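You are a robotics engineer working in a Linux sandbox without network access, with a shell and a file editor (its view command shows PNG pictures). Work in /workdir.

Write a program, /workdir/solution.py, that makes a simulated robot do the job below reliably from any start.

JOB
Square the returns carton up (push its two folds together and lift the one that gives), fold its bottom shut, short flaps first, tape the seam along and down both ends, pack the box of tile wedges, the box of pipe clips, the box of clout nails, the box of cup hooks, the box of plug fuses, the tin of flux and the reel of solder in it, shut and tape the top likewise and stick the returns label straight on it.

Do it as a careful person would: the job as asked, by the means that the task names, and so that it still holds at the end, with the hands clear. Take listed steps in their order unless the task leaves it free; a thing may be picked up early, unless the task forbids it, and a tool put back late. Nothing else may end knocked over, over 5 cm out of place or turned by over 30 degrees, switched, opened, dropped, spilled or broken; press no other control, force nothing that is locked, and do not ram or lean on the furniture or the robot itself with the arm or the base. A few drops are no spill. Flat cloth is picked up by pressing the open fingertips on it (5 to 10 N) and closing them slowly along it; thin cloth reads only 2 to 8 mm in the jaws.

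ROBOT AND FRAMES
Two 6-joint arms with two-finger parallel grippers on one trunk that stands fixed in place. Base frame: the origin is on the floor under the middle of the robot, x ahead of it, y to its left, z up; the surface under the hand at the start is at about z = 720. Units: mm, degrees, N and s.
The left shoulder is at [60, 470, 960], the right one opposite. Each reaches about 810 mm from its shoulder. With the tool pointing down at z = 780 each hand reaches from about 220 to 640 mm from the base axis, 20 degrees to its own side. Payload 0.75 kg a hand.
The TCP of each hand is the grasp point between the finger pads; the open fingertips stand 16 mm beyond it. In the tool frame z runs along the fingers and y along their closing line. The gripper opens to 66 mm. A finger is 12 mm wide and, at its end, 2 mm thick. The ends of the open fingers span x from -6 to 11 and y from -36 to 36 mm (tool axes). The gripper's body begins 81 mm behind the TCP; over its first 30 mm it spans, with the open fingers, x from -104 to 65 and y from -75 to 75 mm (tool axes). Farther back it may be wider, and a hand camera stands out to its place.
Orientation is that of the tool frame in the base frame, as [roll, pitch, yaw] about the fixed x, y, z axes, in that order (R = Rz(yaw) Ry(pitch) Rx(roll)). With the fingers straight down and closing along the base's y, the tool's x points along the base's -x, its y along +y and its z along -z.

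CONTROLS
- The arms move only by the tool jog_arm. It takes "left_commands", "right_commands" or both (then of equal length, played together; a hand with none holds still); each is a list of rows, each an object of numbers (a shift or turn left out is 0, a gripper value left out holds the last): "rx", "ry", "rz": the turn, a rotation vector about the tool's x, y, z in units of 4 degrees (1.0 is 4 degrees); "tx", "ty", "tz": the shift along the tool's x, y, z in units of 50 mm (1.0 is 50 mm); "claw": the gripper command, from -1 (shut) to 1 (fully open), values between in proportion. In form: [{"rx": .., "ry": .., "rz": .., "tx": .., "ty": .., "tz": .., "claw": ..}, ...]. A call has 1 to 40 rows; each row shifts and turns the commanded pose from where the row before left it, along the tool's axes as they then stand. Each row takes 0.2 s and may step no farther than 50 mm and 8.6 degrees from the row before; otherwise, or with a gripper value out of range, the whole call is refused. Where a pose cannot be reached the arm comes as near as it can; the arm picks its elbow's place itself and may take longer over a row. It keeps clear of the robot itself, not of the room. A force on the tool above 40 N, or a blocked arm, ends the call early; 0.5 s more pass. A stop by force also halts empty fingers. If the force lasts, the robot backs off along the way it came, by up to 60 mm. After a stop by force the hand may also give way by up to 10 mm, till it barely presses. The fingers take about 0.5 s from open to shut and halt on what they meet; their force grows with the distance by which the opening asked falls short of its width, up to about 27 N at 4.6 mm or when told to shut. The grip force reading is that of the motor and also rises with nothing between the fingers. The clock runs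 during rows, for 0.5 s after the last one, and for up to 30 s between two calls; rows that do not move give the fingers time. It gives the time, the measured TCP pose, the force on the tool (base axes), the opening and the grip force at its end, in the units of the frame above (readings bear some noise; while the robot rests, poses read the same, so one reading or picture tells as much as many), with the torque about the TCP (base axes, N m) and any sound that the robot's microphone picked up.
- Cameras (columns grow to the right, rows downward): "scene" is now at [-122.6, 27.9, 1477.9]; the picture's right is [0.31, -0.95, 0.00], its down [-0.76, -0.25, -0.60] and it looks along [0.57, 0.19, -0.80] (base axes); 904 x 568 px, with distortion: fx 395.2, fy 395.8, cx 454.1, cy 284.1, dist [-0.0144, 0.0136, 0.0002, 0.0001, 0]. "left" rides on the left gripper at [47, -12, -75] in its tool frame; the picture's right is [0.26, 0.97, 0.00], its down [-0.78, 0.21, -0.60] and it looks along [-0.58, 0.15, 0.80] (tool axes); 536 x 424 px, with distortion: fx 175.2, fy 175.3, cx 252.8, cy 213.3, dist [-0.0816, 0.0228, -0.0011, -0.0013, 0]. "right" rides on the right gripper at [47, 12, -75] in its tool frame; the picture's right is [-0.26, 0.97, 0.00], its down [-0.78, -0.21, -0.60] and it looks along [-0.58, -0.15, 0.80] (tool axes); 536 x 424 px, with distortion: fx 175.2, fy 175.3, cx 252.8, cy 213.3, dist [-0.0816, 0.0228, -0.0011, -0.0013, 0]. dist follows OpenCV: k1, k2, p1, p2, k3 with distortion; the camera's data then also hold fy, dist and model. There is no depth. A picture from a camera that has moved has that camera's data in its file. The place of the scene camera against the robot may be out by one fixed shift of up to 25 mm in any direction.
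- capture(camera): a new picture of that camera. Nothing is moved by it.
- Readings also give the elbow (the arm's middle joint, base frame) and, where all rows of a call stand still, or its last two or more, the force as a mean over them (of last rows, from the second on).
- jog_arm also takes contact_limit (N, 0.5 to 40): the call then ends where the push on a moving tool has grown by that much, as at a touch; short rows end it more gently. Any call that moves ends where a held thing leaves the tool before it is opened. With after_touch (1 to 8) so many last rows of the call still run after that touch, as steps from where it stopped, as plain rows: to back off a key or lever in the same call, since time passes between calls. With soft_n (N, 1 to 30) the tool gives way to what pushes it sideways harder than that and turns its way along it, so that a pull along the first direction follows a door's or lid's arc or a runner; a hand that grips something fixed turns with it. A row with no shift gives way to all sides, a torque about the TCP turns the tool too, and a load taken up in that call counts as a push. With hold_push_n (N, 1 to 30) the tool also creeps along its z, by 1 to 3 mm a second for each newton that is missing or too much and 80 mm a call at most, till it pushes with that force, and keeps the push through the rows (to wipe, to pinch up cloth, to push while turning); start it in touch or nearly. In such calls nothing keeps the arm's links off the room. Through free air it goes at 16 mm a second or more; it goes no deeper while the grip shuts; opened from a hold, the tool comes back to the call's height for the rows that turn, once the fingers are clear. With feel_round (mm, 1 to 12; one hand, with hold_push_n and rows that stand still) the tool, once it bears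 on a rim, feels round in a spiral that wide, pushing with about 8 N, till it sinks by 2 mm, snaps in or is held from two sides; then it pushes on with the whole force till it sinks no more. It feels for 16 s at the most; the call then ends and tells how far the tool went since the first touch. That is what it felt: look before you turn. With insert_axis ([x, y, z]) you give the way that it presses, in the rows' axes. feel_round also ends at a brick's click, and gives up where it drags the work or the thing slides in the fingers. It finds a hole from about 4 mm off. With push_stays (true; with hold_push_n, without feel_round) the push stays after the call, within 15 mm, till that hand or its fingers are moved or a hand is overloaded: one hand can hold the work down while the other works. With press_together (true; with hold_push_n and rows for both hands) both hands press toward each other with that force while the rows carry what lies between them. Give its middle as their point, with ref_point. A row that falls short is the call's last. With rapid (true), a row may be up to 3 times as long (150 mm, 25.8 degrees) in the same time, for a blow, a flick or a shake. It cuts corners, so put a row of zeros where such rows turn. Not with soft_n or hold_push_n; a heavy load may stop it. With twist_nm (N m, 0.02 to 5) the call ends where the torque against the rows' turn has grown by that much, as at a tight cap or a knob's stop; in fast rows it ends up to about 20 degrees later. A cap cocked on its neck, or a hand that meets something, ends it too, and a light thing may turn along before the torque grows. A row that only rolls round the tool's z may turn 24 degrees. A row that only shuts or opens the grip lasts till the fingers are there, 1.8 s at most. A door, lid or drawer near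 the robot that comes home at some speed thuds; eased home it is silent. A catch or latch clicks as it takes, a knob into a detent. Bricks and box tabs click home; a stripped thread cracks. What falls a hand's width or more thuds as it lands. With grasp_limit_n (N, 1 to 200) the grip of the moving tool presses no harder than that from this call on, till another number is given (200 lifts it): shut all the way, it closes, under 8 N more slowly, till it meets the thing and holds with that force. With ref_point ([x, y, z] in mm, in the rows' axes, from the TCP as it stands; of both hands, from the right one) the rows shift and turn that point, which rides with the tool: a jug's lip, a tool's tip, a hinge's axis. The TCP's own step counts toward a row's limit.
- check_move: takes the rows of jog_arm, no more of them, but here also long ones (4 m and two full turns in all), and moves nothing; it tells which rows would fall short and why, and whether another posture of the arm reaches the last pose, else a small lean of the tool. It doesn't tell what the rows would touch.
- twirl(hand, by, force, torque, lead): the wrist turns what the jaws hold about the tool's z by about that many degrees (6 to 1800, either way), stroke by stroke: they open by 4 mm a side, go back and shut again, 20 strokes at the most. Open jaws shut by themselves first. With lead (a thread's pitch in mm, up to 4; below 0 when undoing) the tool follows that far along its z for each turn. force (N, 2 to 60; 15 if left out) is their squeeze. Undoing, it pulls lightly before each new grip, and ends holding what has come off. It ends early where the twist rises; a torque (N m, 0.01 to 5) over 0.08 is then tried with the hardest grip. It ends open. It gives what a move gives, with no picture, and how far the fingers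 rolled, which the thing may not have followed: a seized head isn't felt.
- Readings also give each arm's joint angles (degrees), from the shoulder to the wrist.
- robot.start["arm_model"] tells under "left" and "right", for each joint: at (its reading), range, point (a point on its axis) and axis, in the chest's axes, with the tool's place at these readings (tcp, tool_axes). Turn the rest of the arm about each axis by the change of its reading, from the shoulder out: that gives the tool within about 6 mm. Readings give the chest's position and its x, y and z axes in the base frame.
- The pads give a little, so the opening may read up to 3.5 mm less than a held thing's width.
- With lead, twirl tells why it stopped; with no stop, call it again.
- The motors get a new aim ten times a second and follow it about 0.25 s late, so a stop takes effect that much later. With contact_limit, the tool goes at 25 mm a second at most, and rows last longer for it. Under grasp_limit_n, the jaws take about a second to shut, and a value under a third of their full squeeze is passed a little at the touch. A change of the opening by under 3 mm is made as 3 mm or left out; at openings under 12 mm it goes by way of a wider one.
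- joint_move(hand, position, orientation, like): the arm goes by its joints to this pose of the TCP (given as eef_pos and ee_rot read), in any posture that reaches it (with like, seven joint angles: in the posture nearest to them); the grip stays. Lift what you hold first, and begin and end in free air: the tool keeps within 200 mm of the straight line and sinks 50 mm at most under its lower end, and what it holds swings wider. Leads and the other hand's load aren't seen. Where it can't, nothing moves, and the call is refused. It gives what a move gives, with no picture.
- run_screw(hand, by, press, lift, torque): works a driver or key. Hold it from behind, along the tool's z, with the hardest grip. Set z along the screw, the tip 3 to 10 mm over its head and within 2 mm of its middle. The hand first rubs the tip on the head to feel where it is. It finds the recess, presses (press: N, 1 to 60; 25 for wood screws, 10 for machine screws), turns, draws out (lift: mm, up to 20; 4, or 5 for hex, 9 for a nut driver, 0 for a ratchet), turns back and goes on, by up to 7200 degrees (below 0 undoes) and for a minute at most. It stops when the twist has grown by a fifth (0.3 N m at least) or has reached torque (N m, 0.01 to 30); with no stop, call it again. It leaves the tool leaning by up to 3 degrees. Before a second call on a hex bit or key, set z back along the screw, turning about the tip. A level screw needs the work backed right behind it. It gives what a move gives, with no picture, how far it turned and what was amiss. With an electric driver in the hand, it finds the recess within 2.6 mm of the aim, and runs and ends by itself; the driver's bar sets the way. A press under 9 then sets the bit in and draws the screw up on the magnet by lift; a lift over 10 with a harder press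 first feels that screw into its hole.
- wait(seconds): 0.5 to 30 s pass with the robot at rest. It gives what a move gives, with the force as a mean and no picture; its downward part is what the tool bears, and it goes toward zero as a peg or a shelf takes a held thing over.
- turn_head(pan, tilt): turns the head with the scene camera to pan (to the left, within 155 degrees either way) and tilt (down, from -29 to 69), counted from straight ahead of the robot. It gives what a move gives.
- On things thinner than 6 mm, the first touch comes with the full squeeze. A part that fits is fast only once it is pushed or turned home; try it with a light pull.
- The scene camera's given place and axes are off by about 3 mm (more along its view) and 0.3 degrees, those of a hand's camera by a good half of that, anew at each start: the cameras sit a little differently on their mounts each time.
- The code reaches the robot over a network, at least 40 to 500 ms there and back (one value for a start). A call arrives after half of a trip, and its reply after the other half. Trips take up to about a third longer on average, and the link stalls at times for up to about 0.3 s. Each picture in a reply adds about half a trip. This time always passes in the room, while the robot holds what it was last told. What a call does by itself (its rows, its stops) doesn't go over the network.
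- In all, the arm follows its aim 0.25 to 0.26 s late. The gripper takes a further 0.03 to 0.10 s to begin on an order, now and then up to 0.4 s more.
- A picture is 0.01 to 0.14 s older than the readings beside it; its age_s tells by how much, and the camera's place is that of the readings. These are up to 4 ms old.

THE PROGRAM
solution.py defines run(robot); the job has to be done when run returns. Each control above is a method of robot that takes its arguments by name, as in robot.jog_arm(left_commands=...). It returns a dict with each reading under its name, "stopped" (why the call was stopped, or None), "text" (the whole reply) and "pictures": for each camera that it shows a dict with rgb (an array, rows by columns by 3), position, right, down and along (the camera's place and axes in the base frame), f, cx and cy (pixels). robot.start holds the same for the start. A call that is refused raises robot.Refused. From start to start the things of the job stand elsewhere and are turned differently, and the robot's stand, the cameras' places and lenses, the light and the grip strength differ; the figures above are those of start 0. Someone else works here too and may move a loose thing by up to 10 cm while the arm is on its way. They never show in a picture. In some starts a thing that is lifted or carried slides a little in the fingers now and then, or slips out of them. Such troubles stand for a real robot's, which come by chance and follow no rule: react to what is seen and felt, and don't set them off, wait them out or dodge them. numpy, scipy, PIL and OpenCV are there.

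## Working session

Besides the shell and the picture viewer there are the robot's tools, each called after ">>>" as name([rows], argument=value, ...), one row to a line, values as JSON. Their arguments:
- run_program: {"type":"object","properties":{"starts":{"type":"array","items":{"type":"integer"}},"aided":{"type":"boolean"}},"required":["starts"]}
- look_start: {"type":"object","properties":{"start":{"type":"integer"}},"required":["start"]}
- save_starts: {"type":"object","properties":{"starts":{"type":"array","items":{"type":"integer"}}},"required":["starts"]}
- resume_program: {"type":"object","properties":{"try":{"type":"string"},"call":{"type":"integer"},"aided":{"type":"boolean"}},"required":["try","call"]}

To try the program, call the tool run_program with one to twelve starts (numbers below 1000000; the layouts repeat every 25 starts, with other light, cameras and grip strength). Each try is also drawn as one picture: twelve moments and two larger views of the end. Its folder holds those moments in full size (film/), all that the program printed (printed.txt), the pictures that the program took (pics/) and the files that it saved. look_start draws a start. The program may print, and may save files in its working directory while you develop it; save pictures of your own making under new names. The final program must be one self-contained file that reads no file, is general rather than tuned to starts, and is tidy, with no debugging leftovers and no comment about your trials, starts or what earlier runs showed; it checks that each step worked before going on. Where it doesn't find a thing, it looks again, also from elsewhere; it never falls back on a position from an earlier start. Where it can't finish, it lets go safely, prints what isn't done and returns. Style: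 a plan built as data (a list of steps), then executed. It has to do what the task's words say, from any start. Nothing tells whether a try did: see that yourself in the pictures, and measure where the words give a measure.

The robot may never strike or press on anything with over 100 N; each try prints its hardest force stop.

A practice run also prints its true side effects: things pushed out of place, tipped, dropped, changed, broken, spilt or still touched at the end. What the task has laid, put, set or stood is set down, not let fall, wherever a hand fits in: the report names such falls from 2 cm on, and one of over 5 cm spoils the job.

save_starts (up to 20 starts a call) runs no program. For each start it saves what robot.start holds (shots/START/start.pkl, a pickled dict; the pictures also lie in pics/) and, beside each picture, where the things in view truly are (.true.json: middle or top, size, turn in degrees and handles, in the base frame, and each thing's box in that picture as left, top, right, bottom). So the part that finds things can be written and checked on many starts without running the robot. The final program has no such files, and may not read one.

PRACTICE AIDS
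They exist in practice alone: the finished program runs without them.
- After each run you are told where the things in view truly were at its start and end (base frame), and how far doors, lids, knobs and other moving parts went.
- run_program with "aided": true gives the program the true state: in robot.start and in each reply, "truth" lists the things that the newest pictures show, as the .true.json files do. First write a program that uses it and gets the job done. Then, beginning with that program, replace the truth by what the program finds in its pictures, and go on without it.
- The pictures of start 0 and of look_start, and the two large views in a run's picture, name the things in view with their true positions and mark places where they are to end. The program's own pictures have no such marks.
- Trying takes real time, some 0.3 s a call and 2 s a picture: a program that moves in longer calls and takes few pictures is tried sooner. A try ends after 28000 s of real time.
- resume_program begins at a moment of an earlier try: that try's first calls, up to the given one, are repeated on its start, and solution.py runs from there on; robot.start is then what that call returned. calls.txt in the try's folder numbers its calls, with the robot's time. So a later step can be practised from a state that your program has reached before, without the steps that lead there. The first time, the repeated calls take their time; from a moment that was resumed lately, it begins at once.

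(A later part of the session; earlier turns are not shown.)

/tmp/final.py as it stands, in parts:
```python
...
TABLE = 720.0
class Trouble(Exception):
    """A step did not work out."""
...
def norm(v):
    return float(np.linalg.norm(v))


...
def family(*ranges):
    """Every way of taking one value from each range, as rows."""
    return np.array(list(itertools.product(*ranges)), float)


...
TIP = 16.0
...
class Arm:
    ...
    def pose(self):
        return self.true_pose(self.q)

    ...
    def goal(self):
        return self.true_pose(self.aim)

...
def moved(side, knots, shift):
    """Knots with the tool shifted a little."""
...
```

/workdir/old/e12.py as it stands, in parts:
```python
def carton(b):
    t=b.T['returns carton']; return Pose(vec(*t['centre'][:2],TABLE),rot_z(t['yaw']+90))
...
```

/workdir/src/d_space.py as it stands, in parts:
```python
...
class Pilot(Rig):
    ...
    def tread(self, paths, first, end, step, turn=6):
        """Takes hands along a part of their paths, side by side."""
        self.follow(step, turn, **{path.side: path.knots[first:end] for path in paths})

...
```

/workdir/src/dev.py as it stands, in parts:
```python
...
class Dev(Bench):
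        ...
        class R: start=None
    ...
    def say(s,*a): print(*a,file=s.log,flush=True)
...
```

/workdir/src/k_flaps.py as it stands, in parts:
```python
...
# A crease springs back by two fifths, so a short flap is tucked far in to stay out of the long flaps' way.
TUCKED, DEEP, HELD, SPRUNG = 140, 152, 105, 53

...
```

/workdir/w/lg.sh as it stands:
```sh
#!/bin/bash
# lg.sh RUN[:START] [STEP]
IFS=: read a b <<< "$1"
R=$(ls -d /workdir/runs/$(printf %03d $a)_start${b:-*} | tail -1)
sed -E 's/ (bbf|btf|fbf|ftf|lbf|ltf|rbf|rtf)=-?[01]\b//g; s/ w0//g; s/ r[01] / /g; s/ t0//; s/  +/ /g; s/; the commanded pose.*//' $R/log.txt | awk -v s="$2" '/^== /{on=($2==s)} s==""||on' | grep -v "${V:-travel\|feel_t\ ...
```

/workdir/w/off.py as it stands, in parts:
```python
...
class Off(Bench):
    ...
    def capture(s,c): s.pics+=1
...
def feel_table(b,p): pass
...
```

```bash
cd /workdir; for s in 2 3; do V=zzz W=200 w/lg.sh 116:279 $s; done | head -n 90; cat src/j_tube.py
```

```text
== 2 lay the flat carton where it can open n=120 t=345 cpu=65
 [121s]
 carton 414,22,3 -> 414,22,3 0 q0.91
122 travel L 398,92,793 e -2,1,-1 F -3,4,2 w48
123 grip L 400,92,793 e 0,0,-1 F -1,-1,1
124 travel R 412,-189,798 e -3,-1,1 F -2,-2,0 w66
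125 grip R 413,-188,797 e -3,0,0 F -2,-1,1
126 lay_out L 400,141,792 e 0,4,-2 F 0,0,-2 R 415,-142,798 e -1,1,1 F 2,2,-2
127 travel L 310,468,1054 e -1,0,1 F 3,1,2
128 travel R 305,-473,1051 e -2,0,0 F 3,1,1
 [129s]
 carton 414,67,3 -> 417,62,3 0 q0.90
== 3 square the carton up n=129 t=373 cpu=69
 [130s]
 tube 418,60,3 0
 [131s]
 carton 418,60,3 -> 418,61,3 0 q0.90
 [132s]
 carton 418,61,3 -> 417,62,3 0 q0.90
133 travel L 386,200,798 e 1,1,1 F 1,0,1
134 travel R 405,-214,808 e -1,0,-1 F 1,1,1
135 grip R 403,-216,805 e -3,-2,-3 F -1,-1,0 w66
136 square L 385,200,740 e 0,1,0 F -3,2,2 R 404,-212,751 e 1,0,0 F 1,0,2 w66
137 feel_table L 385,199,737 e 0,1,0 F -2,3,2
138 feel_table L 386,199,735 e 1,0,0 F -3,3,6
139 feel_table L 386,198,735 e 1,0,3 F -4,5,11
 felt left [0.4 0.2 2.3]
140 feel_table R 404,-213,749 e 1,0,1 F 0,0,1 w66
141 feel_table R 404,-213,748 e 1,0,2 F -5,-4,10 w66
142 feel_table R 405,-213,748 e 2,0,4 F -8,-7,18 w66
 felt right [-0.4 -0.2 -1.5]
143 crack L 387,188,736 e 1,-1,1 F -4,19,5 R 400,-204,754 e -3,0,0 r2 F -3,-19,2 w66
144 crack L 388,188,736 e 2,-2,0 F -5,20,6 R 414,-193,837 e 9,-11,3 F 1,-21,1 w66
145 crack L 388,188,736 e 3,-1,-1 F 2,-2,-1 R 404,-212,758 e 0,-1,0 F 1,1,2 w66
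!! square the carton up: the folds have not given
147 back_out R 405,-214,809 e 0,0,-1 F 0,-1,-2 w66
148 travel R 307,-473,1054 e 0,-1,1 F 3,0,0 w66
149 back_out L 384,200,796 e -1,0,-1 F 3,-2,-2
150 travel L 312,468,1054 e 1,-1,1 F 1,0,-2
 [151s]
 tube 419,60,3 0
 [152s]
 carton 419,60,3 -> 418,62,3 0 q0.91
 [153s]
 carton 418,62,3 -> 419,62,3 0 q0.90
154 travel L 386,199,798 e 0,0,1 F 1,0,1
155 travel R 408,-214,809 e 0,-1,1 F 1,2,3 w66
156 square L 386,198,740 e 1,0,0 F -2,0,2 R 406,-214,751 e 1,-2,0 F 1,0,1 w66
157 feel_table L 386,198,737 e 0,0,0 F -1,1,2
158 feel_table L 387,198,735 e 1,-1,1 F -4,2,5
159 feel_table L 387,198,735 e 1,-1,3 F -8,6,14
 felt left [0.4 0.2 2.3]
160 feel_table R 406,-214,750 e 1,-1,2 F -1,-2,5 w66
161 feel_table R 406,-214,749 e 1,-1,3 F -6,-5,14 w66
 felt right [-0.4 -0.2 -1.2]
162 crack L 388,188,736 e 2,-2,0 F -7,23,10 R 404,-204,754 e -2,0,0 F -1,-19,4 w66
163 crack L 387,181,735 e 1,-9,0 F -3,15,2 R 402,-167,840 e -5,15,7 F 0,-10,1 w66
 TROUBLE stopped in row 17 (right hand): the force on the tool passed its limit at 45 N (the readings are from after the stop)
164 crack L 389,187,735 e 0,0,0 F -1,2,5 R 405,-173,807 e 0,0,0 F 0,-2,4 w66
!! square the carton up: stopped in row 17 (right hand): the force on the tool passed its limit at 45 N (the readings are from after the stop)
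165 back_out R 415,-200,828 e 7,14,19 r3 F -1,3,4 w66
166 travel R 315,-475,1057 e 8,-2,4 r2 F 1,0,-1 w66
168 back_out L 386,195,800 e 0,-5,3 F 3,-2,-3
169 travel L 311,468,1058 e 0,-1,4 F 0,0,-2
 [171s] bw=178
 tube 450,-18,5 5
 [172s] bw=178
 carton 450,-18,5 -> 448,-18,5 5 q0.93
!! square the carton up: there is no room to open the carton
 [173s] bw=178
 tube 449,-17,5 5
 [174s] bw=178
 carton 449,-17,5 -> 448,-18,5 6 q0.92
!! square the carton up: there is no room to open the carton
 [175s] bw=178
 tube 448,-17,5 7
 [176s] bw=178
 carton 448,-17,5 -> 448,-19,5 5 q0.93
!! square the carton up: there is no room to open the carton
!! FAILED at 3


# ---------------------------------------------------------------- squaring the carton and standing it up

VEE, FLAT, OVERBENT, NEARER = 20, 8, 133, -25
PINCH = vec(-107, 0, 87)
UNDER_SLAB = block(WORLD, (-300, -700, TABLE), (175, 700, 830))


def stop_station(pose, blocks, angle, force=0, gap=0, up=0):
    """The shut left fingertips as a stop at the left fold, and later low on the wall that rises from it."""
    c, s = cos_sin(angle)
    rise, tilt = np.interp(angle, (40, 50, 92), (-3, 16, 28)), np.interp(angle, (12, 40, 50, 92), (28, 7, 7, 46))
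    point = vec(NEARER, 122 - max(rise, 0) * c + 4 * s, 4 + rise * s if angle > 40 else 1 if force else 2.5)
    pitches, rolls = family((-10, 0, 10, 20), (0, 180)).T
    R = np.array([pose.R @ rot_x(-tilt) @ rot_y(-pitch) @ DOWN @ rot_z(roll) for pitch, roll in zip(pitches, rolls)])
    push = pose.R @ vec(0, -force, np.interp(angle, (8, 15, 30, 40, 50, 60, 80), (-3, -3, -3, 0, 2, -1, 0)) * (force > 0))
    return Station(tips_at(pose @ (point + (0, gap, up)), R), SHUT, push, blocks, (), np.abs(pitches) / 30)


def outer_finger(pose, blocks, angle, y, z, push):
    """The open right jaws, leaning over the carton, with the outer finger's tip at a place beside the right fold."""
    pitches = np.arange(-10, 31, 5)
    R = np.array([pose.R @ rot_x(VEE) @ rot_y(-pitch) @ DOWN for pitch in pitches])
    return Station(tips_at(pose @ (NEARER, y, z) + OPEN / 2 * R[..., 1], R), OPEN, pose.R @ push, blocks, (),
                   np.abs(pitches - min(angle, 90) / 6) / 25)


def poke_station(pose, blocks, angle, force=0, gap=0, up=0):
    """The outer finger's tip on the edge of the right fold, level with its crease, where a push opens it best."""
    c, s = cos_sin(angle)
    return outer_finger(pose, blocks, 0, -120 - 170 * c - 2 * s - gap, 2 + 170 * s + up, force * Y)


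def vee_station(pose, blocks, angle, force=0, down=0, gap=0, up=0):
    """The jaws astride the right fold: the outer finger behind it, the other's tip on top."""
    c, s = cos_sin(angle)
    lap = OPEN * cos_sin(VEE)[1]
    y = -120 - 170 * c - 3.5 * s + lap * min(c / s, math.tan(math.radians(VEE + 5))) * min(1, angle / 15)
    return outer_finger(pose, blocks, angle, y - gap, 11 + 170 * s - lap + up, vec(0, force, -down))


def squaring_paths(bench, tube, blocks):
    """Both hands push the folds together and the right one lifts its fold. It then goes on alone, well past square.

    A flat carton is first opened a little by the fingertips and let down again, so that its creases have given."""
    stop, poke, vee = (partial(station, tube.pose, blocks) for station in (stop_station, poke_station, vee_station))
    start = np.clip(tube.angle, FLAT, 92)
    left_lever = NEARER - tube.pose.local(SHOULDER['left'])[0]
    right_lever = (tube.pose @ (NEARER, -290, 0) - SHOULDER['right'])[0]
    squeeze = min(20, 8300 / left_lever, 6400 / right_lever)
    if start > FLAT:
        pairs = [(stop(start, 0, gap, up), vee(start, 0, 0, gap, up)) for gap, up in ((10, 60), (9, 12), (9, 4))]
    else:
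        pairs = [(stop(2, 0, gap, up), poke(2, 0, gap, up - 6)) for gap, up in ((10, 60), (9, 12), (9, 3))]
        pairs += [(stop(2, force, gap), poke(angle, force, gap)) for angle, force, gap in
                  ((2, 0, 9), (2, 0, 0), (2, squeeze, 0), (8, squeeze, 0), (18, squeeze, 0), (30, squeeze, 0),
                   (20, 6, 0), (FLAT, 4, 0), (FLAT, 0, 0))]
        pairs += [(stop(2), poke(FLAT, 0, 12)), (stop(2), vee(FLAT, 0, 0, 14))]
    pairs.append((stop(start), vee(start)))
    for angle in [a for a in (12, 15, 20, 25, 30, 35, 40, 45, 50, 55, 60, 70, 80, 86) if a > start] + [92]:
        force, down = np.interp(angle, (12, 20, 30, 40, 60), (10, 16, 15, 7, 4)), np.interp(angle, (50, 80, 92), (1, 3, 8))
        pairs.append((stop(angle, force * (angle < 85)), vee(angle, force, down)))
    pairs += [(stop(92, 0, gap, up), pairs[-1][1]) for gap, up in ((25, 30), (70, 90), (120, 150))]
    left, right = map(list, zip(*pairs))
    right += [vee(angle, 2, 7) for angle in (100, 110, 120, 127, OVERBENT)]
    right += [vee(angle, 1, 4) for angle in (127, 120, 110, 100, 90)]
    right += [vee(90, 0, 0, gap, up) for gap, up in ((0, 5), (40, 25), (80, 60))]
    return bench.plan_both(left, right, turn=11)


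def feel_table(bench, path):
    """Lowers a hand till it sinks no more, and corrects the arm's height and its path by where that is."""
    arm = bench.arms[path.side]
    heights = [math.inf, arm.pose.p[2]]
    while len(heights) < 10:
        bench.move(**{path.side: arm.goal.shifted(-2.5 * Z)})
        heights.append(arm.pose.p[2])
        if arm.force[2] > 11 or heights[-1] > max(heights[-3] - 1.2, arm.goal.p[2] + 3):
            break
    half = arm.width / 2 + 2
    error = np.clip((arm.pose @ family((-6, 11), (-half, half), (TIP,)))[:, 2].min() - TABLE, -6, 6)
    arm.base[2] -= error
    path.knots[:] = moved(path.side, path.knots, error * Z)


def crack(bench, paths):
    """Opens the flat carton a little and lets it down. Where it gives, the hands come nearer to each other."""
    def span():
        return bench.carton.pose.R[:, 1] @ (bench.left.pose.p - bench.right.pose.p)

    for path in paths:
        feel_table(bench, path)
    bench.tread(paths, 2, 6, 4)
    flat = span()
    bench.tread(paths, 6, 9, 4)
    gave = span() < flat - 15 and norm(bench.left.pose.p - bench.left.goal.p) < 30
    bench.tread(paths, 9, 14, 7)
    if not gave:
        raise Trouble('the folds have not given')


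def sight_tube(bench):
    """Finds the lying carton's pose and angle. Once it has opened, it takes a picture from its side to tell them apart."""
    tube, views = bench.carton, [bench.look()]
    while True:
        seen = max((fit(tube_parts, views, tube.pose.shifted(y * Y), (angle,), size=130)
                    for angle, y in family((2, 35, 65, 92), (0, -40, 40))), key=lambda f: (abs(f.shape[0]) < OVERBENT, f.weight))
        tube.pose, tube.angle = seen.pose, abs(seen.shape[0])
        if tube.angle <= FLAT or len(views) > 1:
            return
        views.append(bench.peek('left', tube.pose @ (0, 150, 60), tube.pose.R[:, 1]))


def square(bench):
    sight_tube(bench)
    if bench.carton.angle <= FLAT:
        lay_out(bench)
    bench.review()
    left, right = paths = with_room(bench, lambda blocks: squaring_paths(bench, bench.carton, blocks))
    bench.reach_for(*paths)
    bench.tread(paths, 1, 3, 8)
    if bench.carton.angle <= FLAT:
        crack(bench, paths)
    bench.tread(paths, 14 if bench.carton.angle <= FLAT else 3, len(left.knots) - 3, 8, 3)
    if bench.left.pose.p[2] < bench.left.goal.p[2] - 8:
        bench.move(8, left=bench.left.pose.shifted(bench.carton.pose.R @ (0, 25, 0)))
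    bench.tread([left], -3, None, 14)
    if bench.right.pose.p[2] < bench.right.goal.p[2] - 4 and bench.right.force[2] < 3:
        raise Trouble('the right hand has lost the fold')
    bench.tread([right], len(left.knots), -8, 10)
    bench.call('wait', seconds=10)
    bench.tread([right], -8, None, 10)
    bench.carton.angle = 92


def check_square(bench):
    sight_tube(bench)
    if abs(bench.carton.angle - 90) > 7:
        raise Trouble('the carton is not square')


def standing_path(bench, tube, blocks):
    """The right hand pinches the top wall's near flap, turns that end up and sets the carton on its site.

    Returns that path and the room that the carton takes on it."""
    shear = -85 * cos_sin(tube.angle)[0]
    site = work_sites(bench)[0].shifted(-9 * X)
    start, turn = tube.pose @ (0, shear, 0), wrap(yaw_of(site) - 270 - yaw_of(tube.pose))
    drawn = max(start[0], 375), start[1]
    ways = family((340, 370, 400), (-200, -160, -120), (0.3, 0.45, 0.6), (0, 18))
    ways[:, 0] += site.p[0] - 380
    pinch = tips_at(np.tile(PINCH + shear * Y, (len(ways), 1)),
                    np.array([rot_z(skew) @ frame(rot_y(3.4) @ X, x=-Y) for skew in ways[:, 3]]))

    def hanging(f, lift):
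        pitch = np.interp(f, (0, 0.55), (11.6, 90))
        c, s = cos_sin(pitch)
        return stack([Pose(vec(*(np.interp(f, (0, 0.1, 0.55, 1), at) for at in zip(start, drawn, (x, y), site.p)),
                               TABLE + HALF_TUBE * s + 88 * c + lift),
                           tube.pose.R @ rot_z(np.interp(f, (first, 1), (0, turn))) @ rot_y(pitch)) for x, y, first, _ in ways])

    cartons = [hanging(f, np.interp(f, (0, 0.1, 0.45, 0.6), (3, 10, 15, 28))) for f in np.linspace(0, 1, 15)]
    walls = family(np.linspace(-1, 1, 8), np.linspace(-1, 1, 8), (-1, 1)) * (HALF_TUBE, HALF_LENGTH, 88)
    swept = np.array([c.p[:, None] + walls @ c.R.swapaxes(1, 2) for c in cartons[1:]]).swapaxes(0, 1).reshape(len(ways), -1, 3)
    gap = gap_to_blocks(Balls(swept, np.full(swept.shape[1], 4.0)), [*blocks, SLAB])
    cost = np.where(gap > 0, 2 * np.maximum(0, 1 - gap / 20) + ways[:, 3] / 20, np.inf)
    lying = Pose(np.tile(start + 88 * Z, (len(ways), 1)), np.tile(tube.pose.R, (len(ways), 1, 1)))
    reach = [lying @ tips_at(pinch.ahead(TIP).p + d, rot_y(11.6) @ pinch.R) for d in ((-62, 0, 40), (-58, 0, 8), (0, 0, -2))]
    stations = [Station(poses, OPEN, NO_PUSH, blocks, (), cost) for poses in reach]
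    stations += [Station(poses @ pinch, SHUT, NO_PUSH, blocks) for poses in cartons + [hanging(1, 12)]]
    stations += [Station(hanging(1, 0) @ pinch, SHUT, -2 * Z, blocks), Station(hanging(1, 70) @ pinch, 30, NO_PUSH, blocks)]
    path = bench.plan('right', stations)
    low = swept[path.picks[0]][swept[path.picks[0], :, 2] < TABLE + 50]
    return path, Balls(low * (1, 1, 0) + (TABLE + 18) * Z, np.full(len(low), 22.0))


def stand(bench):
    if isinstance(bench.carton, Carton):
        return keep_site(bench, 0)
    bench.review()
    make_room(bench, standing_path(bench, bench.carton, bench.fixtures())[1])
    path, _ = standing_path(bench, bench.carton, bench.things())
    bench.reach_for(path)
    bench.tread([path], 1, 3, 10)
    bench.grip(right=SHUT)
    bench.tread([path], 3, -3, 14, 4)
    bench.tread([path], -3, -1, 6)
    bench.grip(right=30)
    bench.carton = Carton(work_sites(bench)[0], BOTTOM_UP)
    bench.tread([path], -1, None, 15)


def opening_room(bench, pose, spare):
    """The room that the carton and the hands need to square it at a pose and stand it up; None if that cannot be done."""
    fixtures, hulls = bench.fixtures(), [Tube(pose, angle).hull() for angle in (2, OVERBENT)]
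    room = joined(*(ground(hull, 4 + spare) for hull in hulls))
    if gap_to_blocks(room, fixtures + [UNDER_SLAB]) < 0:
        return None
    try:
        paths = squaring_paths(bench, Tube(pose, 2), fixtures)
        if min(path.room for path in paths) < spare / 2:
            return None
        path, swept = standing_path(bench, Tube(pose, 92), fixtures)
    except OutOfReach:
        return None
    if max(p.cost for p in (*paths, path)) > 2.2 - spare / 20:
        return None
    flat, leaning = ground(hulls[0], 10), ground(block(pose, (-HALF_TUBE, 0, 0), (HALF_TUBE, 160, 0)), 10)
    return joined(flat, leaning, swept, room_of(bench, *paths, path))


def opening_place(bench):
    """The nearest pose at which the flat carton can be opened, and the room that it takes on its way and there."""
    now = bench.carton.pose
    room = opening_room(bench, now, 0)
    if room:
        return now, room
    yaw = yaw_of(now)
    moves = family(range(-60, 121, 15), range(-90, 121, 15), (0, -yaw / 2, -yaw))
    for x, y, turn in sorted(moves, key=lambda move: norm(move * (1, 1, 2))):
        pose = Pose(now.p + (x, y, 0), rot_z(yaw + turn))
        lane = joined(*(ground(Tube(now.toward(pose, f), 2).hull(), 4) for f in (0.35, 0.7)))
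        room = gap_to_blocks(lane, bench.fixtures()) > 0 and opening_room(bench, pose, 12)
        if room:
            return pose, joined(room, lane)
    raise Trouble('there is no room to open the carton')


def clear_table(bench):
    """Moves the wares away that lie where the carton is to be worked on, or that no hand could take from beside it."""
    bench.review()
    bottom, packing, _ = work_sites(bench)
    bodies = [ground(Carton(bottom.toward(packing, f), UPRIGHT).body(), 25) for f in (0, 0.5, 1)]
    gun = [ground(box, 45) for box in bench.gun.blocks()]
    bench.reserved = joined(*bodies, *gun)
    blocks = bench.fixtures() + [block(packing, (-134, -99, 0), (134, 99, UPRIGHT + FLAP))]

    def can_take(ware, blocks):
        return any(bench.rate(side, table_stations(side, ware, ware.pose, blocks)).min() < 3 for side in SIDES)

    shut_in = [ware for ware in bench.loose() if not can_take(ware, blocks) and can_take(ware, bench.fixtures())]
    make_room(bench, joined(opening_place(bench)[1], *bodies), shut_in)


def check_cleared(bench):
    bench.review()
    if any(lies_in(ground(Carton(site, UPRIGHT).body(), 5), ware) for site in work_sites(bench)[:2] for ware in bench.loose()):
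        raise Trouble('a ware still lies where the carton is to stand')


def lay_out(bench):
    """Draws the flat carton, with both hands pressed on it, to where it can be opened."""
    bench.review()
    pose, room = opening_place(bench)
    now = bench.carton.pose
    if pose is now:
        return
    make_room(bench, room)
    now = bench.carton.pose
    leans = family(range(-20, 31, 10), range(-30, 31, 10), (0, 90, 180, 270))
    R = np.array([rot_y(-pitch) @ rot_x(tilt) @ DOWN @ rot_z(roll) for pitch, tilt, roll in leans])

    def stations(spot, blocks):
        pull = 3 * unit(pose @ spot - now @ spot)
        way = [(0, 50, NO_PUSH), (0, 12, NO_PUSH), (0, 2, -6 * Z), *((f, 2, pull - 6 * Z) for f in (0.1, 0.4, 0.7, 1)),
               (1, 12, NO_PUSH), (1, 50, NO_PUSH)]
        return [Station(tips_at(now.toward(pose, f) @ spot + up * Z, R), SHUT, push, blocks, (),
                        np.abs(leans[:, :2]).sum(1) / 60) for f, up, push in way]

    paths = with_room(bench, lambda blocks: bench.plan_both(stations(vec(-10, 70, 8), blocks), stations(vec(-10, -210, 11), blocks)))
    bench.reach_for(*paths)
    bench.tread(paths, 1, None, 7)
    bench.carton.pose = pose


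def check_laid_out(bench):
    bench.review()
    if not opening_room(bench, bench.carton.pose, 0):
        raise Trouble('the flat carton does not lie where it can be opened')
```

View /workdir/runs/116_start279/film.png

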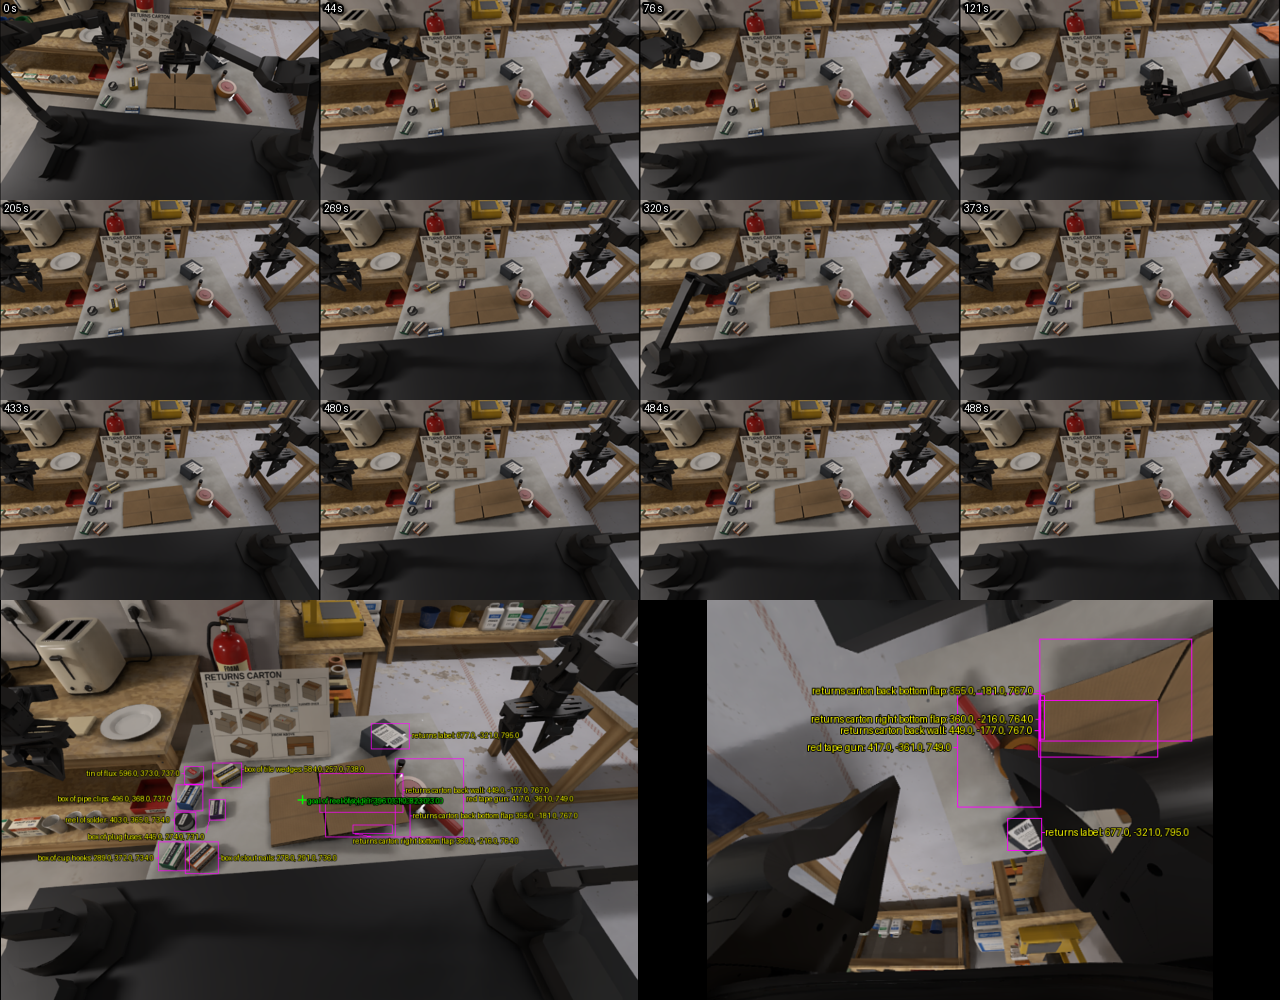

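```bash
cd /workdir; grep -l "have not given" runs/*/printed.txt | tr '\n' ' '; echo; for r in 112 113 115 116; do for d in runs/${r}_start*; do s=${d#*start}; echo "$r:$s $(V=zzz W=200 w/lg.sh $r:$s 3 | grep -m1 'felt left' | sed 's/.* //; s/]//') $(V=zzz W=200 w/lg.sh $r:$s 3 | grep -m1 'felt right'| sed 's/.* //; s/]//') $(V=zzz W=200 w/lg.sh $r:$s 3 | grep -m2 ' crack ' | sed -E 's/^[0-9]+ crack//; s/ w66//; s/ r[0-9]//g' | tr '\n' '|')"; done; done
```

```text
runs/112_start215/printed.txt runs/116_start279/printed.txt 
112:185 1.1 0.8  L 305,125,735 e 0,0,0 F 0,0,0 R 328,-273,757 e 0,0,0 F 1,0,0| L 308,126,736 e 0,0,0 F -3,4,6 R 329,-270,755 e 0,0,0 F 1,1,0|
112:191 1.1 -4.4  L 494,121,735 e 2,1,0 F 3,17,8 R 405,-260,756 e -2,5,2 F -6,-16,2| L 494,120,735 e 2,0,0 F 3,16,7 R 413,-238,839 e 1,6,6 F -3,-11,2|
112:199 -2.7 -1.2  L 357,158,735 e 0,1,-1 F 0,21,3 R 315,-232,756 e -1,3,2 F -4,-19,2| L 357,156,735 e 0,-1,0 F 0,21,6 R 322,-209,840 e 4,4,7 F -2,-17,5|
112:213 1.3 0.3  L 434,39,734 e 3,3,-1 F 2,19,7 R 331,-342,756 e 1,3,2 F -4,-15,0| L 435,37,735 e 3,1,0 F 3,18,6 R 339,-321,838 e 3,3,4 F -4,-13,2|
112:215 1.2 1.3  L 373,31,736 e 1,0,1 F -6,23,8 R 415,-358,754 e -3,3,0 F 5,-16,-3| L 373,30,735 e 1,0,0 F -5,22,8 R 420,-348,837 e 4,-9,3 F 3,-18,2|
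112:217 -2.2 0.4  L 361,135,738 e 0,0,0 F 0,-1,0 R 396,-260,756 e 0,0,0 F 2,0,0| L 366,139,736 e 0,0,0 F -3,4,6 R 394,-253,755 e 0,0,0 F 2,1,-1|
112:218  -1.9  L 480,167,735 e 3,3,0 F -4,20,8 R 408,-220,757 e -3,6,3 F -6,-18,2| L 481,165,735 e 3,1,0 F 0,20,6 R 417,-198,842 e 2,6,9 F -3,-13,3|
112:219 -2.2 -2.3  L 317,181,736 e 0,0,0 F 0,-1,0 R 309,-202,761 e 0,0,0 F 0,1,0| L 309,167,736 e 0,0,0 F -3,4,8 R 326,-235,755 e 0,0,0 F 0,0,0|
112:220 -0.8 1.5  L 313,143,738 e 0,0,0 F 1,-1,1 R 333,-253,755 e 0,0,0 F -1,-1,-1| L 322,147,735 e 2,3,0 F -4,26,8 R 333,-245,756 e 0,4,2 F -2,-20,6|
112:221 -0.2   L 327,166,735 e 1,3,0 F -5,25,9 R 326,-228,757 e 0,3,2 F 0,-18,2| L 328,164,735 e 2,0,0 F -5,25,8 R 330,-205,842 e 4,4,9 F -1,-16,5|
112:222 -2.1 -2.8  L 363,158,735 e 2,2,0 F -3,24,10 R 365,-233,757 e -1,4,3 F 0,-20,1| L 365,157,735 e 3,1,0 F -2,22,9 R 368,-209,842 e 3,7,9 F 0,-14,4|
112:223 -0.1 -0.8  L 376,155,735 e 2,4,0 F -5,24,12 R 372,-238,758 e 0,5,4 F -2,-19,2| L 376,152,736 e 2,1,1 F -4,24,9 R 377,-213,844 e 4,7,11 F 1,-14,4|
113:185 1.3 1.8  L 308,117,737 e 1,-2,2 F -5,21,8 R 332,-272,757 e 1,2,2 F 1,-19,1| L 308,117,736 e 1,-3,1 F -3,20,4 R 334,-247,841 e 5,5,8 F 0,-16,5|
113:200 1.5 1.4  L 323,118,736 e -1,-2,1 F -2,24,7 R 319,-274,756 e 1,1,2 F -2,-22,0| L 323,117,736 e 0,-2,1 F -1,20,2 R 322,-250,841 e 4,4,8 F -1,-17,6|
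113:211 2.6 1.2  L 363,152,736 e -2,-1,1 F -4,22,6 R 364,-240,758 e -2,1,4 F -3,-21,1| L 363,151,736 e -1,-2,1 F -4,21,3 R 366,-216,841 e 1,3,8 F -1,-18,6|
113:212 -0.7 0.2  L 403,174,735 e 1,-2,0 F -1,18,6 R 381,-215,758 e -1,3,4 F -3,-17,1| L 403,173,735 e 1,-3,0 F 1,19,7 R 384,-190,841 e 1,6,8 F -2,-17,4|
113:214 -0.4 1.8  L 323,79,735 e 0,0,0 F -3,26,9 R 320,-316,755 e 2,-1,1 F -1,-23,0| L 324,79,735 e 0,0,-1 F -4,25,9 R 323,-293,837 e 4,0,4 F -2,-19,6|
113:216 0.9 -3.6  L 489,116,736 e -2,-2,1 F -1,19,5 R 406,-267,756 e -2,-1,2 F -7,-18,1| L 489,117,735 e -2,-2,0 F 0,17,7 R 414,-244,839 e 1,1,6 F -5,-15,5|
113:217 -1.6 1.7  L 360,131,736 e -1,-1,1 F -5,20,4 R 398,-260,756 e 1,1,1 F 2,-18,-1| L 361,130,736 e 0,-2,1 F -4,20,2 R 399,-233,843 e 4,6,9 F 2,-15,4|
113:219 -2.4 -2.4  L 329,159,736 e 1,0,0 F -2,24,5 R 327,-232,756 e 1,2,2 F -1,-21,2| L 330,159,735 e 2,-1,0 F -1,21,2 R 330,-208,841 e 4,5,7 F -1,-19,6|
113:224 -3.5 -2.5  L 403,143,734 e 0,-2,-1 F -1,24,6 R 317,-240,757 e 0,0,2 F -5,-22,4| L 404,142,735 e 1,-3,0 F 0,22,4 R 325,-215,843 e 4,4,9 F -6,-17,6|
113:243 -1.8 -2.1  L 474,163,735 e -3,-1,0 F -1,19,6 R 410,-222,757 e 0,1,3 F -5,-19,2| L 474,163,736 e -3,-2,0 F 1,20,7 R 415,-198,841 e 1,5,8 F -4,-17,4|
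113:245 -1.2 1.2  L 311,140,735 e -2,-1,0 F -2,22,5 R 333,-253,757 e -2,0,2 F 1,-20,0| L 311,139,735 e -1,-1,0 F -3,20,2 R 336,-227,841 e 2,4,8 F 0,-18,5|
113:248 -0.9   L 374,151,735 e -1,-1,0 F -1,22,2 R 370,-240,757 e 1,1,3 F 0,-22,1| L 373,151,735 e -2,-2,-1 F -1,21,3 R 375,-214,844 e 5,6,11 F 1,-16,4|
115:253 -1.1 0.8  L 330,41,735 e -2,-2,0 F -8,21,5 R 406,-343,756 e -1,2,2 F 5,-15,-4| L 330,39,736 e -2,-4,1 F -4,17,2 R 405,-319,840 e 1,4,7 F 4,-13,4|
115:260 0.6 1.8  L 306,116,735 e 0,-2,0 F -5,22,4 R 329,-275,755 e -2,1,0 F 1,-18,-1| L 307,115,735 e 0,-3,0 F -3,21,3 R 332,-250,839 e 2,4,6 F 0,-17,5|
115:261 2.6 2.5  L 363,152,735 e -1,-1,0 F -3,22,6 R 364,-240,757 e -1,1,3 F -2,-21,2| L 363,151,735 e -1,-2,0 F -2,22,4 R 367,-216,841 e 2,3,8 F -2,-16,6|
115:262 0.1 0.5  L 405,176,736 e 0,-1,1 F -1,21,5 R 380,-214,757 e 0,2,3 F -3,-20,2| L 405,176,735 e 0,-1,0 F -1,20,4 R 384,-188,842 e 3,6,9 F -2,-17,6|
115:263 1.6   L 431,38,735 e -2,1,-1 F 0,22,7 R 329,-342,756 e 0,2,2 F -7,-16,0| L 431,36,736 e -1,-1,1 F 0,20,8 R 337,-320,838 e 2,2,5 F -5,-13,2|
115:264 0.1 1.2  L 313,76,736 e -1,-1,1 F -3,22,3 R 333,-317,755 e 2,0,1 F -2,-19,0| L 315,76,736 e 0,-1,1 F -4,20,2 R 338,-292,839 e 5,3,6 F 0,-16,5|
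115:265 1.6 0.9  L 369,28,738 e -1,-1,3 F -4,22,7 R 414,-360,755 e -2,2,1 F 6,-16,-2| L 369,27,737 e -2,-2,2 F -4,20,5 R 412,-338,837 e -2,2,3 F 0,-15,3|
115:266 -0.2 -4.2  L 492,115,735 e 0,-2,0 F 1,18,6 R 407,-267,757 e 0,0,3 F -7,-17,1| L 492,115,735 e 0,-3,0 F 1,17,7 R 414,-244,840 e 3,2,6 F -5,-16,5|
115:267 -2.8   L 356,131,735 e -1,-1,0 F -6,20,4 R 394,-260,755 e 0,0,1 F 0,-18,-1| L 357,131,735 e 0,-2,0 F -5,22,4 R 396,-233,842 e 4,5,9 F 2,-14,4|
115:268 -2.2 -1.7  L 477,164,735 e 1,-2,0 F 4,18,8 R 407,-222,754 e -3,1,0 F -4,-17,0| L 477,164,735 e 1,-2,0 F 4,18,6 R 415,-199,839 e 2,2,5 F -4,-17,5|
115:269 -1.5 -2.4  L 325,173,735 e 1,-1,0 F -3,21,3 R 324,-220,756 e 1,1,2 F -2,-20,2| L 326,173,735 e 1,-1,0 F -3,22,3 R 327,-195,840 e 4,3,6 F -2,-20,8|
115:294 -1.8 -2.3  L 326,157,736 e 0,-2,1 F -2,20,1 R 328,-235,756 e -1,1,2 F -1,-20,0| L 326,157,735 e 0,-2,0 F -2,21,0 R 330,-210,840 e 1,4,6 F -1,-17,6|
116:270 -0.6 1.8  L 312,140,735 e 0,0,0 F -6,22,7 R 333,-253,756 e -1,1,2 F 0,-20,0| L 312,140,734 e 0,0,-1 F -6,25,8 R 335,-229,839 e 3,3,6 F 0,-18,5|
116:271 -0.3 -1.8  L 326,160,735 e 1,-1,0 F -6,25,8 R 324,-232,756 e -3,1,2 F -2,-22,1| L 328,159,735 e 2,-2,0 F -4,25,8 R 329,-208,841 e 3,3,7 F -1,-18,6|
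116:272 0.2 -2.2  L 361,153,736 e -2,-2,0 F -4,25,12 R 368,-238,758 e 3,2,4 F 0,-21,0| L 361,152,735 e -1,-3,0 F -5,23,10 R 369,-212,843 e 4,6,9 F 0,-16,4|
116:273 -1.3 0.1  L 388,168,735 e -1,1,0 F -3,22,7 R 352,-223,757 e 2,2,2 F -4,-19,1| L 389,167,735 e 0,0,0 F -3,23,8 R 357,-198,842 e 5,5,9 F -1,-15,5|
116:274 -2.6 -1.9  L 334,154,736 e -2,-2,1 F -1,18,2 R 317,-236,758 e 2,1,3 F -2,-18,0| L 334,154,736 e -2,-2,1 F 0,19,1 R 321,-212,841 e 4,4,8 F -2,-17,5|
116:275 1.3 1.1  L 323,116,735 e 0,-2,0 F -3,21,5 R 321,-274,756 e 0,2,2 F -1,-20,0| L 323,115,735 e 0,-2,0 F -1,20,2 R 323,-250,840 e 2,5,6 F 0,-15,4|
116:276 1.6 1.6  L 320,99,735 e -1,-2,0 F -5,25,8 R 332,-293,756 e 1,0,2 F 0,-21,1| L 321,98,735 e 0,-2,0 F -4,23,4 R 333,-271,838 e 2,1,5 F -1,-19,6|
116:277 -1.2 -2.5  L 387,138,737 e 0,-1,2 F 1,23,10 R 310,-247,756 e -2,1,1 F -7,-22,4| L 387,138,737 e 0,-1,2 F 1,23,8 R 318,-226,837 e 2,1,4 F -6,-21,7|
116:278 0.5 -0.2  L 321,34,736 e 0,0,1 F -4,23,4 R 335,-358,755 e -2,1,1 F 1,-17,-2| L 321,33,736 e 0,-2,1 F -2,19,2 R 339,-335,839 e 3,3,5 F 0,-16,4|
116:279 2.3 -1.5  L 387,188,736 e 1,-1,1 F -4,19,5 R 400,-204,754 e -3,0,0 F -3,-19,2| L 388,188,736 e 2,-2,0 F -5,20,6 R 414,-193,837 e 9,-11,3 F 1,-21,1|
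116:289 -0.4 0.8  L 315,76,736 e -1,-1,1 F -4,24,6 R 328,-317,754 e -2,0,0 F 2,-21,-1| L 316,75,736 e -1,-2,1 F -4,23,4 R 333,-295,837 e 2,0,4 F 0,-19,5|
116:292 -2.1 -0.1  L 355,130,735 e -3,-1,0 F -5,19,3 R 393,-260,754 e -2,2,0 F 0,-18,0| L 355,129,735 e -3,-2,0 F -4,18,2 R 395,-234,841 e 2,6,7 F 1,-15,4|
```

```bash
cd /workdir; cat w/b.sh; ls x; V=zzz W=200 w/lg.sh 112:215 3 | grep -v "travel\|feel_t\|back_out" | head -n 30; sed -n 129,131p runs/116_start279/calls.txt | cut -c1-200
```

```text
#!/bin/bash
# b.sh LAST ONCE [RUNDIR STEP] : build a dev solution.py (stop after step LAST; ONCE=max tries or 0; resume at STEP)
cd /workdir
python3 - "$@" <<'Q'
import sys,pickle,base64,glob,os
a=b=''
if len(sys.argv)>3:
    d=sorted(glob.glob(f'runs/{sys.argv[3]}*'))[-1]; n,a,b=pickle.load(open(f'{d}/state{int(sys.argv[4]):02d}.pk','rb')); a,b=(base64.b64encode(x).decode() for x in(a,b)); print('resume',d[5:],'call',n)
src=''.join(open(f).read() for f in sorted(glob.glob('src/[a-z]_*.py')))+f'\nLAST,ONCE={sys.argv[1]},{sys.argv[2]}\nRESUME={a!r}\nRESUME0={b!r}\n'+open('src/dev.py').read()+(open(os.environ['EXP']).read() if os.environ.get('EXP') else '')
compile(src,'solution.py','exec'); open('solution.py','w').write(src)
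Q
python3 - <<'Q'
import os,pickle,runpy
os.chdir('/workdir/w/dry'); G=runpy.run_path('/workdir/solution.py')
class R: start=pickle.load(open('/workdir/shots/7/start.pkl','rb'))
G['Dev'](R)
Q
a.py
body.py
e60.py
e61.py
e62.py
e63.py
e64.py
e65.py
probe.py
== 3 square the carton up n=93 t=235 cpu=46
 [94s] C 419,-93,722 y-83 bw=178
 tube 414,-95,7 0
 [95s] C 419,-93,722 y-83 bw=178
 carton 414,-95,7 -> 413,-95,7 0 q0.91
 [96s] C 419,-93,722 y-83 bw=178
 carton 413,-95,7 -> 412,-95,7 0 q0.91
98 grip L 368,39,795 e -3,-2,-1 F -3,3,1
100 square L 368,38,737 e -3,-1,-2 F -3,2,2 R 417,-369,752 e -2,1,1 F 1,-1,2 w66
 felt left [-0.6 -0. 1.2]
 felt right [0.7 0.1 1.3]
107 crack L 373,31,736 e 1,0,1 F -6,23,8 R 415,-358,754 e -3,3,0 F 5,-16,-3 w66
108 crack L 373,30,735 e 1,0,0 F -5,22,8 R 420,-348,837 e 4,-9,3 F 3,-18,2 w66
109 crack L 373,30,735 e 1,-1,0 F 0,2,10 R 417,-369,758 e -3,-1,0 F 0,-1,2 w66
!! square the carton up: the folds have not given
 [114s] C 422,-94,722 y-83 bw=176
 tube 417,-96,7 0
 [115s] C 422,-94,722 y-83 bw=176
 carton 417,-96,7 -> 416,-97,7 1 q0.93
 [116s] C 422,-94,722 y-83 bw=176
 carton 416,-97,7 -> 416,-96,7 -1 q0.93
119 square L 371,37,738 e -3,-1,-1 F -3,2,2 R 423,-370,751 e -1,1,0 F -1,0,1 w66
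 felt left [-0.6 -0. 1.9]
 felt right [0.7 0.1 1.2]
126 crack L 376,29,736 e 0,0,1 F -7,22,9 R 421,-357,755 e -3,5,0 F 5,-16,-1 w66
127 crack L 371,22,736 e -4,-7,1 F -1,14,5 R 416,-324,838 e -4,17,5 F 2,-8,1 w66
128 crack L 371,22,736 e -4,-7,1 F 2,-4,4 R 422,-370,758 e -2,-1,0 F -2,0,2 w66
129 square L 373,38,762 e -2,0,-1 F 2,-2,-1 R 397,-189,902 e -1,3,-2 F -1,-4,8 w66
130 square L 357,157,912 e -3,0,-1 F 2,-2,-2
131 square R 380,-101,853 e -7,1,-6 F -4,-4,6 w66
129 373.4 s capture
130 374.8 s capture
131 375.9 s capture
```

```bash
cd /workdir; sed -i 's/TUCKED, DEEP, HELD, SPRUNG = 140, 152/TUCKED, DEEP, HELD, SPRUNG = 140, 150/' src/k_flaps.py; cat > x/e70.py <<'EOF'
UP=float(os.environ.get('UP',0)) if 0 else UPV
def crack(bench, paths):
    def span():
        return bench.carton.pose.R[:, 1] @ (bench.left.pose.p - bench.right.pose.p)
    def tip(): return (bench.right.pose@family((-6,11),(-35,-33),(TIP,))).min(0)[2]-TABLE
    for path in paths:
        feel_table(bench, path)
    paths[1].knots[2:9]=moved('right',paths[1].knots[2:9],UP*Z)
    bench.tread(paths, 2, 5, 4); bench.say('   tip %.1f'%tip())
    bench.tread(paths, 5, 6, 4); bench.say('   tip %.1f'%tip())
    flat = span()
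    for i in (6,7,8):
        bench.tread(paths, i, i+1, 4); bench.say('   span %.0f'%(span()-flat)); bench.capture('scene')
    gave = span() < flat - 15 and norm(bench.left.pose.p - bench.left.goal.p) < 30
    bench.tread(paths, 9, 14, 7)
    raise Trouble('gave %s'%gave)
EOF
(echo "UPV=0"; cat x/e70.py) > x/tmp.py; EXP=x/tmp.py w/b.sh 3 2 116_start279 3
```

```text
resume 116_start279 call 129
```

>>> resume_program(try="116_start279", call=129, aided=true)

```text
start 279: the program ran to its end; ended at 428 s after 30 calls; force stops 1, the hardest at 47 N; side effects: none; picture: runs/117_start279/film.png
truly, at the start (base frame, mm): returns carton middle [417.0, 23.0, 722.0], turned -87.0 degrees; box of tile wedges middle [434.0, 237.0, 738.0], turned 15.0 degrees; returns carton inside top [372.0, 20.0, 808.0], turned -87.0 degrees; box of pipe clips middle [242.0, 204.0, 737.0], turned -85.0 degrees; box of clout nails middle [574.0, 207.0, 736.0], turned -58.0 degrees; box of cup hooks middle [289.0, 372.0, 734.0], turned -17.0 degrees; box of plug fuses middle [609.0, 60.0, 731.0], turned 175.0 degrees; tin of flux middle [596.0, 373.0, 737.0], turned -129.0 degrees; reel of solder middle [403.0, 365.0, 734.0], turned 169.0 degrees; returns label middle [677.0, -321.0, 795.0], turned -55.0 degrees; returns carton front bottom flap middle [323.0, 18.0, 722.0], turned to 0.0 degrees (shut 90.0, open 0.0); returns carton left bottom flap middle [325.0, 53.0, 729.0], turned to 0.0 degrees (shut 90.0, open 0.0); returns carton back bottom flap middle [332.0, -152.0, 732.0], turned to 0.0 degrees (shut 90.0, open 0.0); returns carton left wall middle [415.0, 58.0, 729.0], turned to 2.0 degrees (shut 90.0, open 0.0); returns carton back wall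 middle [426.0, -147.0, 732.0], turned to 178.0 degrees (shut 90.0, open 0.0); returns carton left top flap middle [505.0, 63.0, 729.0], turned to 0.0 degrees (shut 90.0, open 0.0)
truly, at the end (base frame, mm): returns carton middle [436.0, -21.0, 737.0], turned -87.0 degrees; box of tile wedges middle [584.0, 257.0, 738.0], turned -53.0 degrees; returns carton inside top [391.0, -11.0, 823.0], turned -87.0 degrees; box of pipe clips middle [496.0, 368.0, 737.0], turned -14.0 degrees; box of clout nails middle [278.0, 291.0, 736.0], turned -40.0 degrees; box of cup hooks middle [289.0, 372.0, 734.0], turned -17.0 degrees; box of plug fuses middle [445.0, 274.0, 731.0], turned 4.0 degrees; tin of flux middle [596.0, 373.0, 737.0], turned -129.0 degrees; reel of solder middle [403.0, 365.0, 734.0], turned 169.0 degrees; returns label middle [677.0, -321.0, 795.0], turned -55.0 degrees; red tape gun middle [417.0, -362.0, 749.0], turned 27.0 degrees; returns carton right bottom flap middle [355.0, -227.0, 766.0], turned to -0.5 degrees (shut 90.0, open 0.0); returns carton back bottom flap middle [349.0, -192.0, 768.0], turned to -0.2 degrees (shut 90.0, open 0.0); returns carton back wall middle [443.0, -188.0, 768.0], turned to 178.0 degrees (shut 90.0, open 0.0)
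truly, parts that move: returns carton front bottom flap turns from 90 (shut) to 0 (open) degrees: 0 at the start, 0 to 0.8 on the way, 0.8 at the end; returns carton left bottom flap turns from 90 (shut) to 0 (open) degrees: 0 at the start, -6.2 to 0 on the way, -0.9 at the end; returns carton back bottom flap turns from 90 (shut) to 0 (open) degrees: 0 at the start, -2.6 to 0 on the way, -0.2 at the end; returns carton left wall turns from 90 (shut) to 0 (open) degrees: 2 at the start, 2 to 2 on the way, 2 at the end; returns carton back wall turns from 90 (shut) to 0 (open) degrees: 178 at the start, 178 to 178 on the way, 178 at the end; returns carton left top flap turns from 90 (shut) to 0 (open) degrees: 0 at the start, 0 to 0 on the way, 0 at the end; returns carton front top flap turns from 90 (shut) to 0 (open) degrees: 0 at the start, 0 to 0.1 on the way, 0 at the end; returns carton back top flap turns from 90 (shut) to 0 (open) degrees: 0 at the start, 0 to 0 on the way, 0 at the end
square the carton up: stopped in row 17 (right hand): the force on the tool passed its limit at 47 N (the readings are from after the stop); the commanded pose is now the measured one
square the carton up: there is no room to open the carton
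FAILED at 3
```

```bash
cd /workdir; V=travel W=200 w/lg.sh 117 3 | grep -v "feel_t\|back_out" | head -n 40; ls runs/117_start279/*.pkl; python3 w/z.py 117:279 2 640 560 417,0,770 $(ls runs/117_start279/c*_scene.pkl | sed -E 's/.*c([0-9]+)_.*/\1/' | sed -n 4,7p)
```

```text
== 3 square the carton up n=129 t=373 cpu=1
 [130s] C 419,63,722 y-87
 tube 418,59,3 0
 [131s] C 419,63,722 y-87
 carton 418,59,3 -> 418,62,3 0 q0.90
 [132s] C 419,63,722 y-87
 carton 418,62,3 -> 418,61,3 0 q0.90
135 grip R 404,-214,807 e -2,0,-2 F 0,0,1 w66
136 square L 389,198,742 e 3,-1,2 F -1,1,1 R 404,-213,751 e 1,0,0 F 0,-1,1 w66
 felt left [0.4 0.2 1.7]
 felt right [-0.4 -0.2 -1.1]
143 crack L 387,190,736 e 1,1,0 F -3,1,3 R 402,-206,753 e -1,-2,-1 F -3,-2,1 w66
 tip 5.1
144 crack L 388,188,735 e 2,-1,0 F -4,19,5 R 402,-204,754 e -1,0,0 F -1,-19,1 w66
 tip 5.9
145 crack L 388,188,735 e 2,-1,0 F -4,19,6 R 404,-202,772 e -2,1,0 F -3,-19,1 w66
 span -1
 [146s] C 420,63,728 y-87 t3 bw=178 lw=2
147 crack L 389,188,735 e 3,-2,0 F -3,19,4 R 407,-199,802 e 2,-3,1 F 1,-18,-2 w66
 span -4
 [148s] C 421,64,736 y-86 t7 bw=178 lw=2
149 crack L 385,181,735 e -1,-9,0 F -2,12,1 R 399,-167,842 e -6,15,9 F -1,-10,1 w66
 span -44
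 [150s] C 418,62,761 y-86 t19 bw=178 lw=2
 TROUBLE stopped in row 17 (right hand): the force on the tool passed its limit at 47 N (the readings are from after the stop)
151 crack L 386,184,735 e 0,0,0 F 0,1,4 R 402,-174,811 e 0,0,0 F -2,-2,4 w66
!! square the carton up: stopped in row 17 (right hand): the force on the tool passed its limit at 47 N (the readings are from after the stop)
 [158s] C 436,-21,737 y-87 t7 bw=178
 tube 444,-33,6 3
 [159s] C 436,-21,737 y-87 t7 bw=178
 carton 444,-33,6 -> 442,-29,5 6 q0.92
!! square the carton up: there is no room to open the carton
!! FAILED at 3
runs/117_start279/c130_scene.pkl
runs/117_start279/c131_scene.pkl
runs/117_start279/c132_scene.pkl
runs/117_start279/c146_scene.pkl
runs/117_start279/c148_scene.pkl
runs/117_start279/c150_scene.pkl
runs/117_start279/c158_scene.pkl
runs/117_start279/c159_scene.pkl
(1280, 1280, 3)
```

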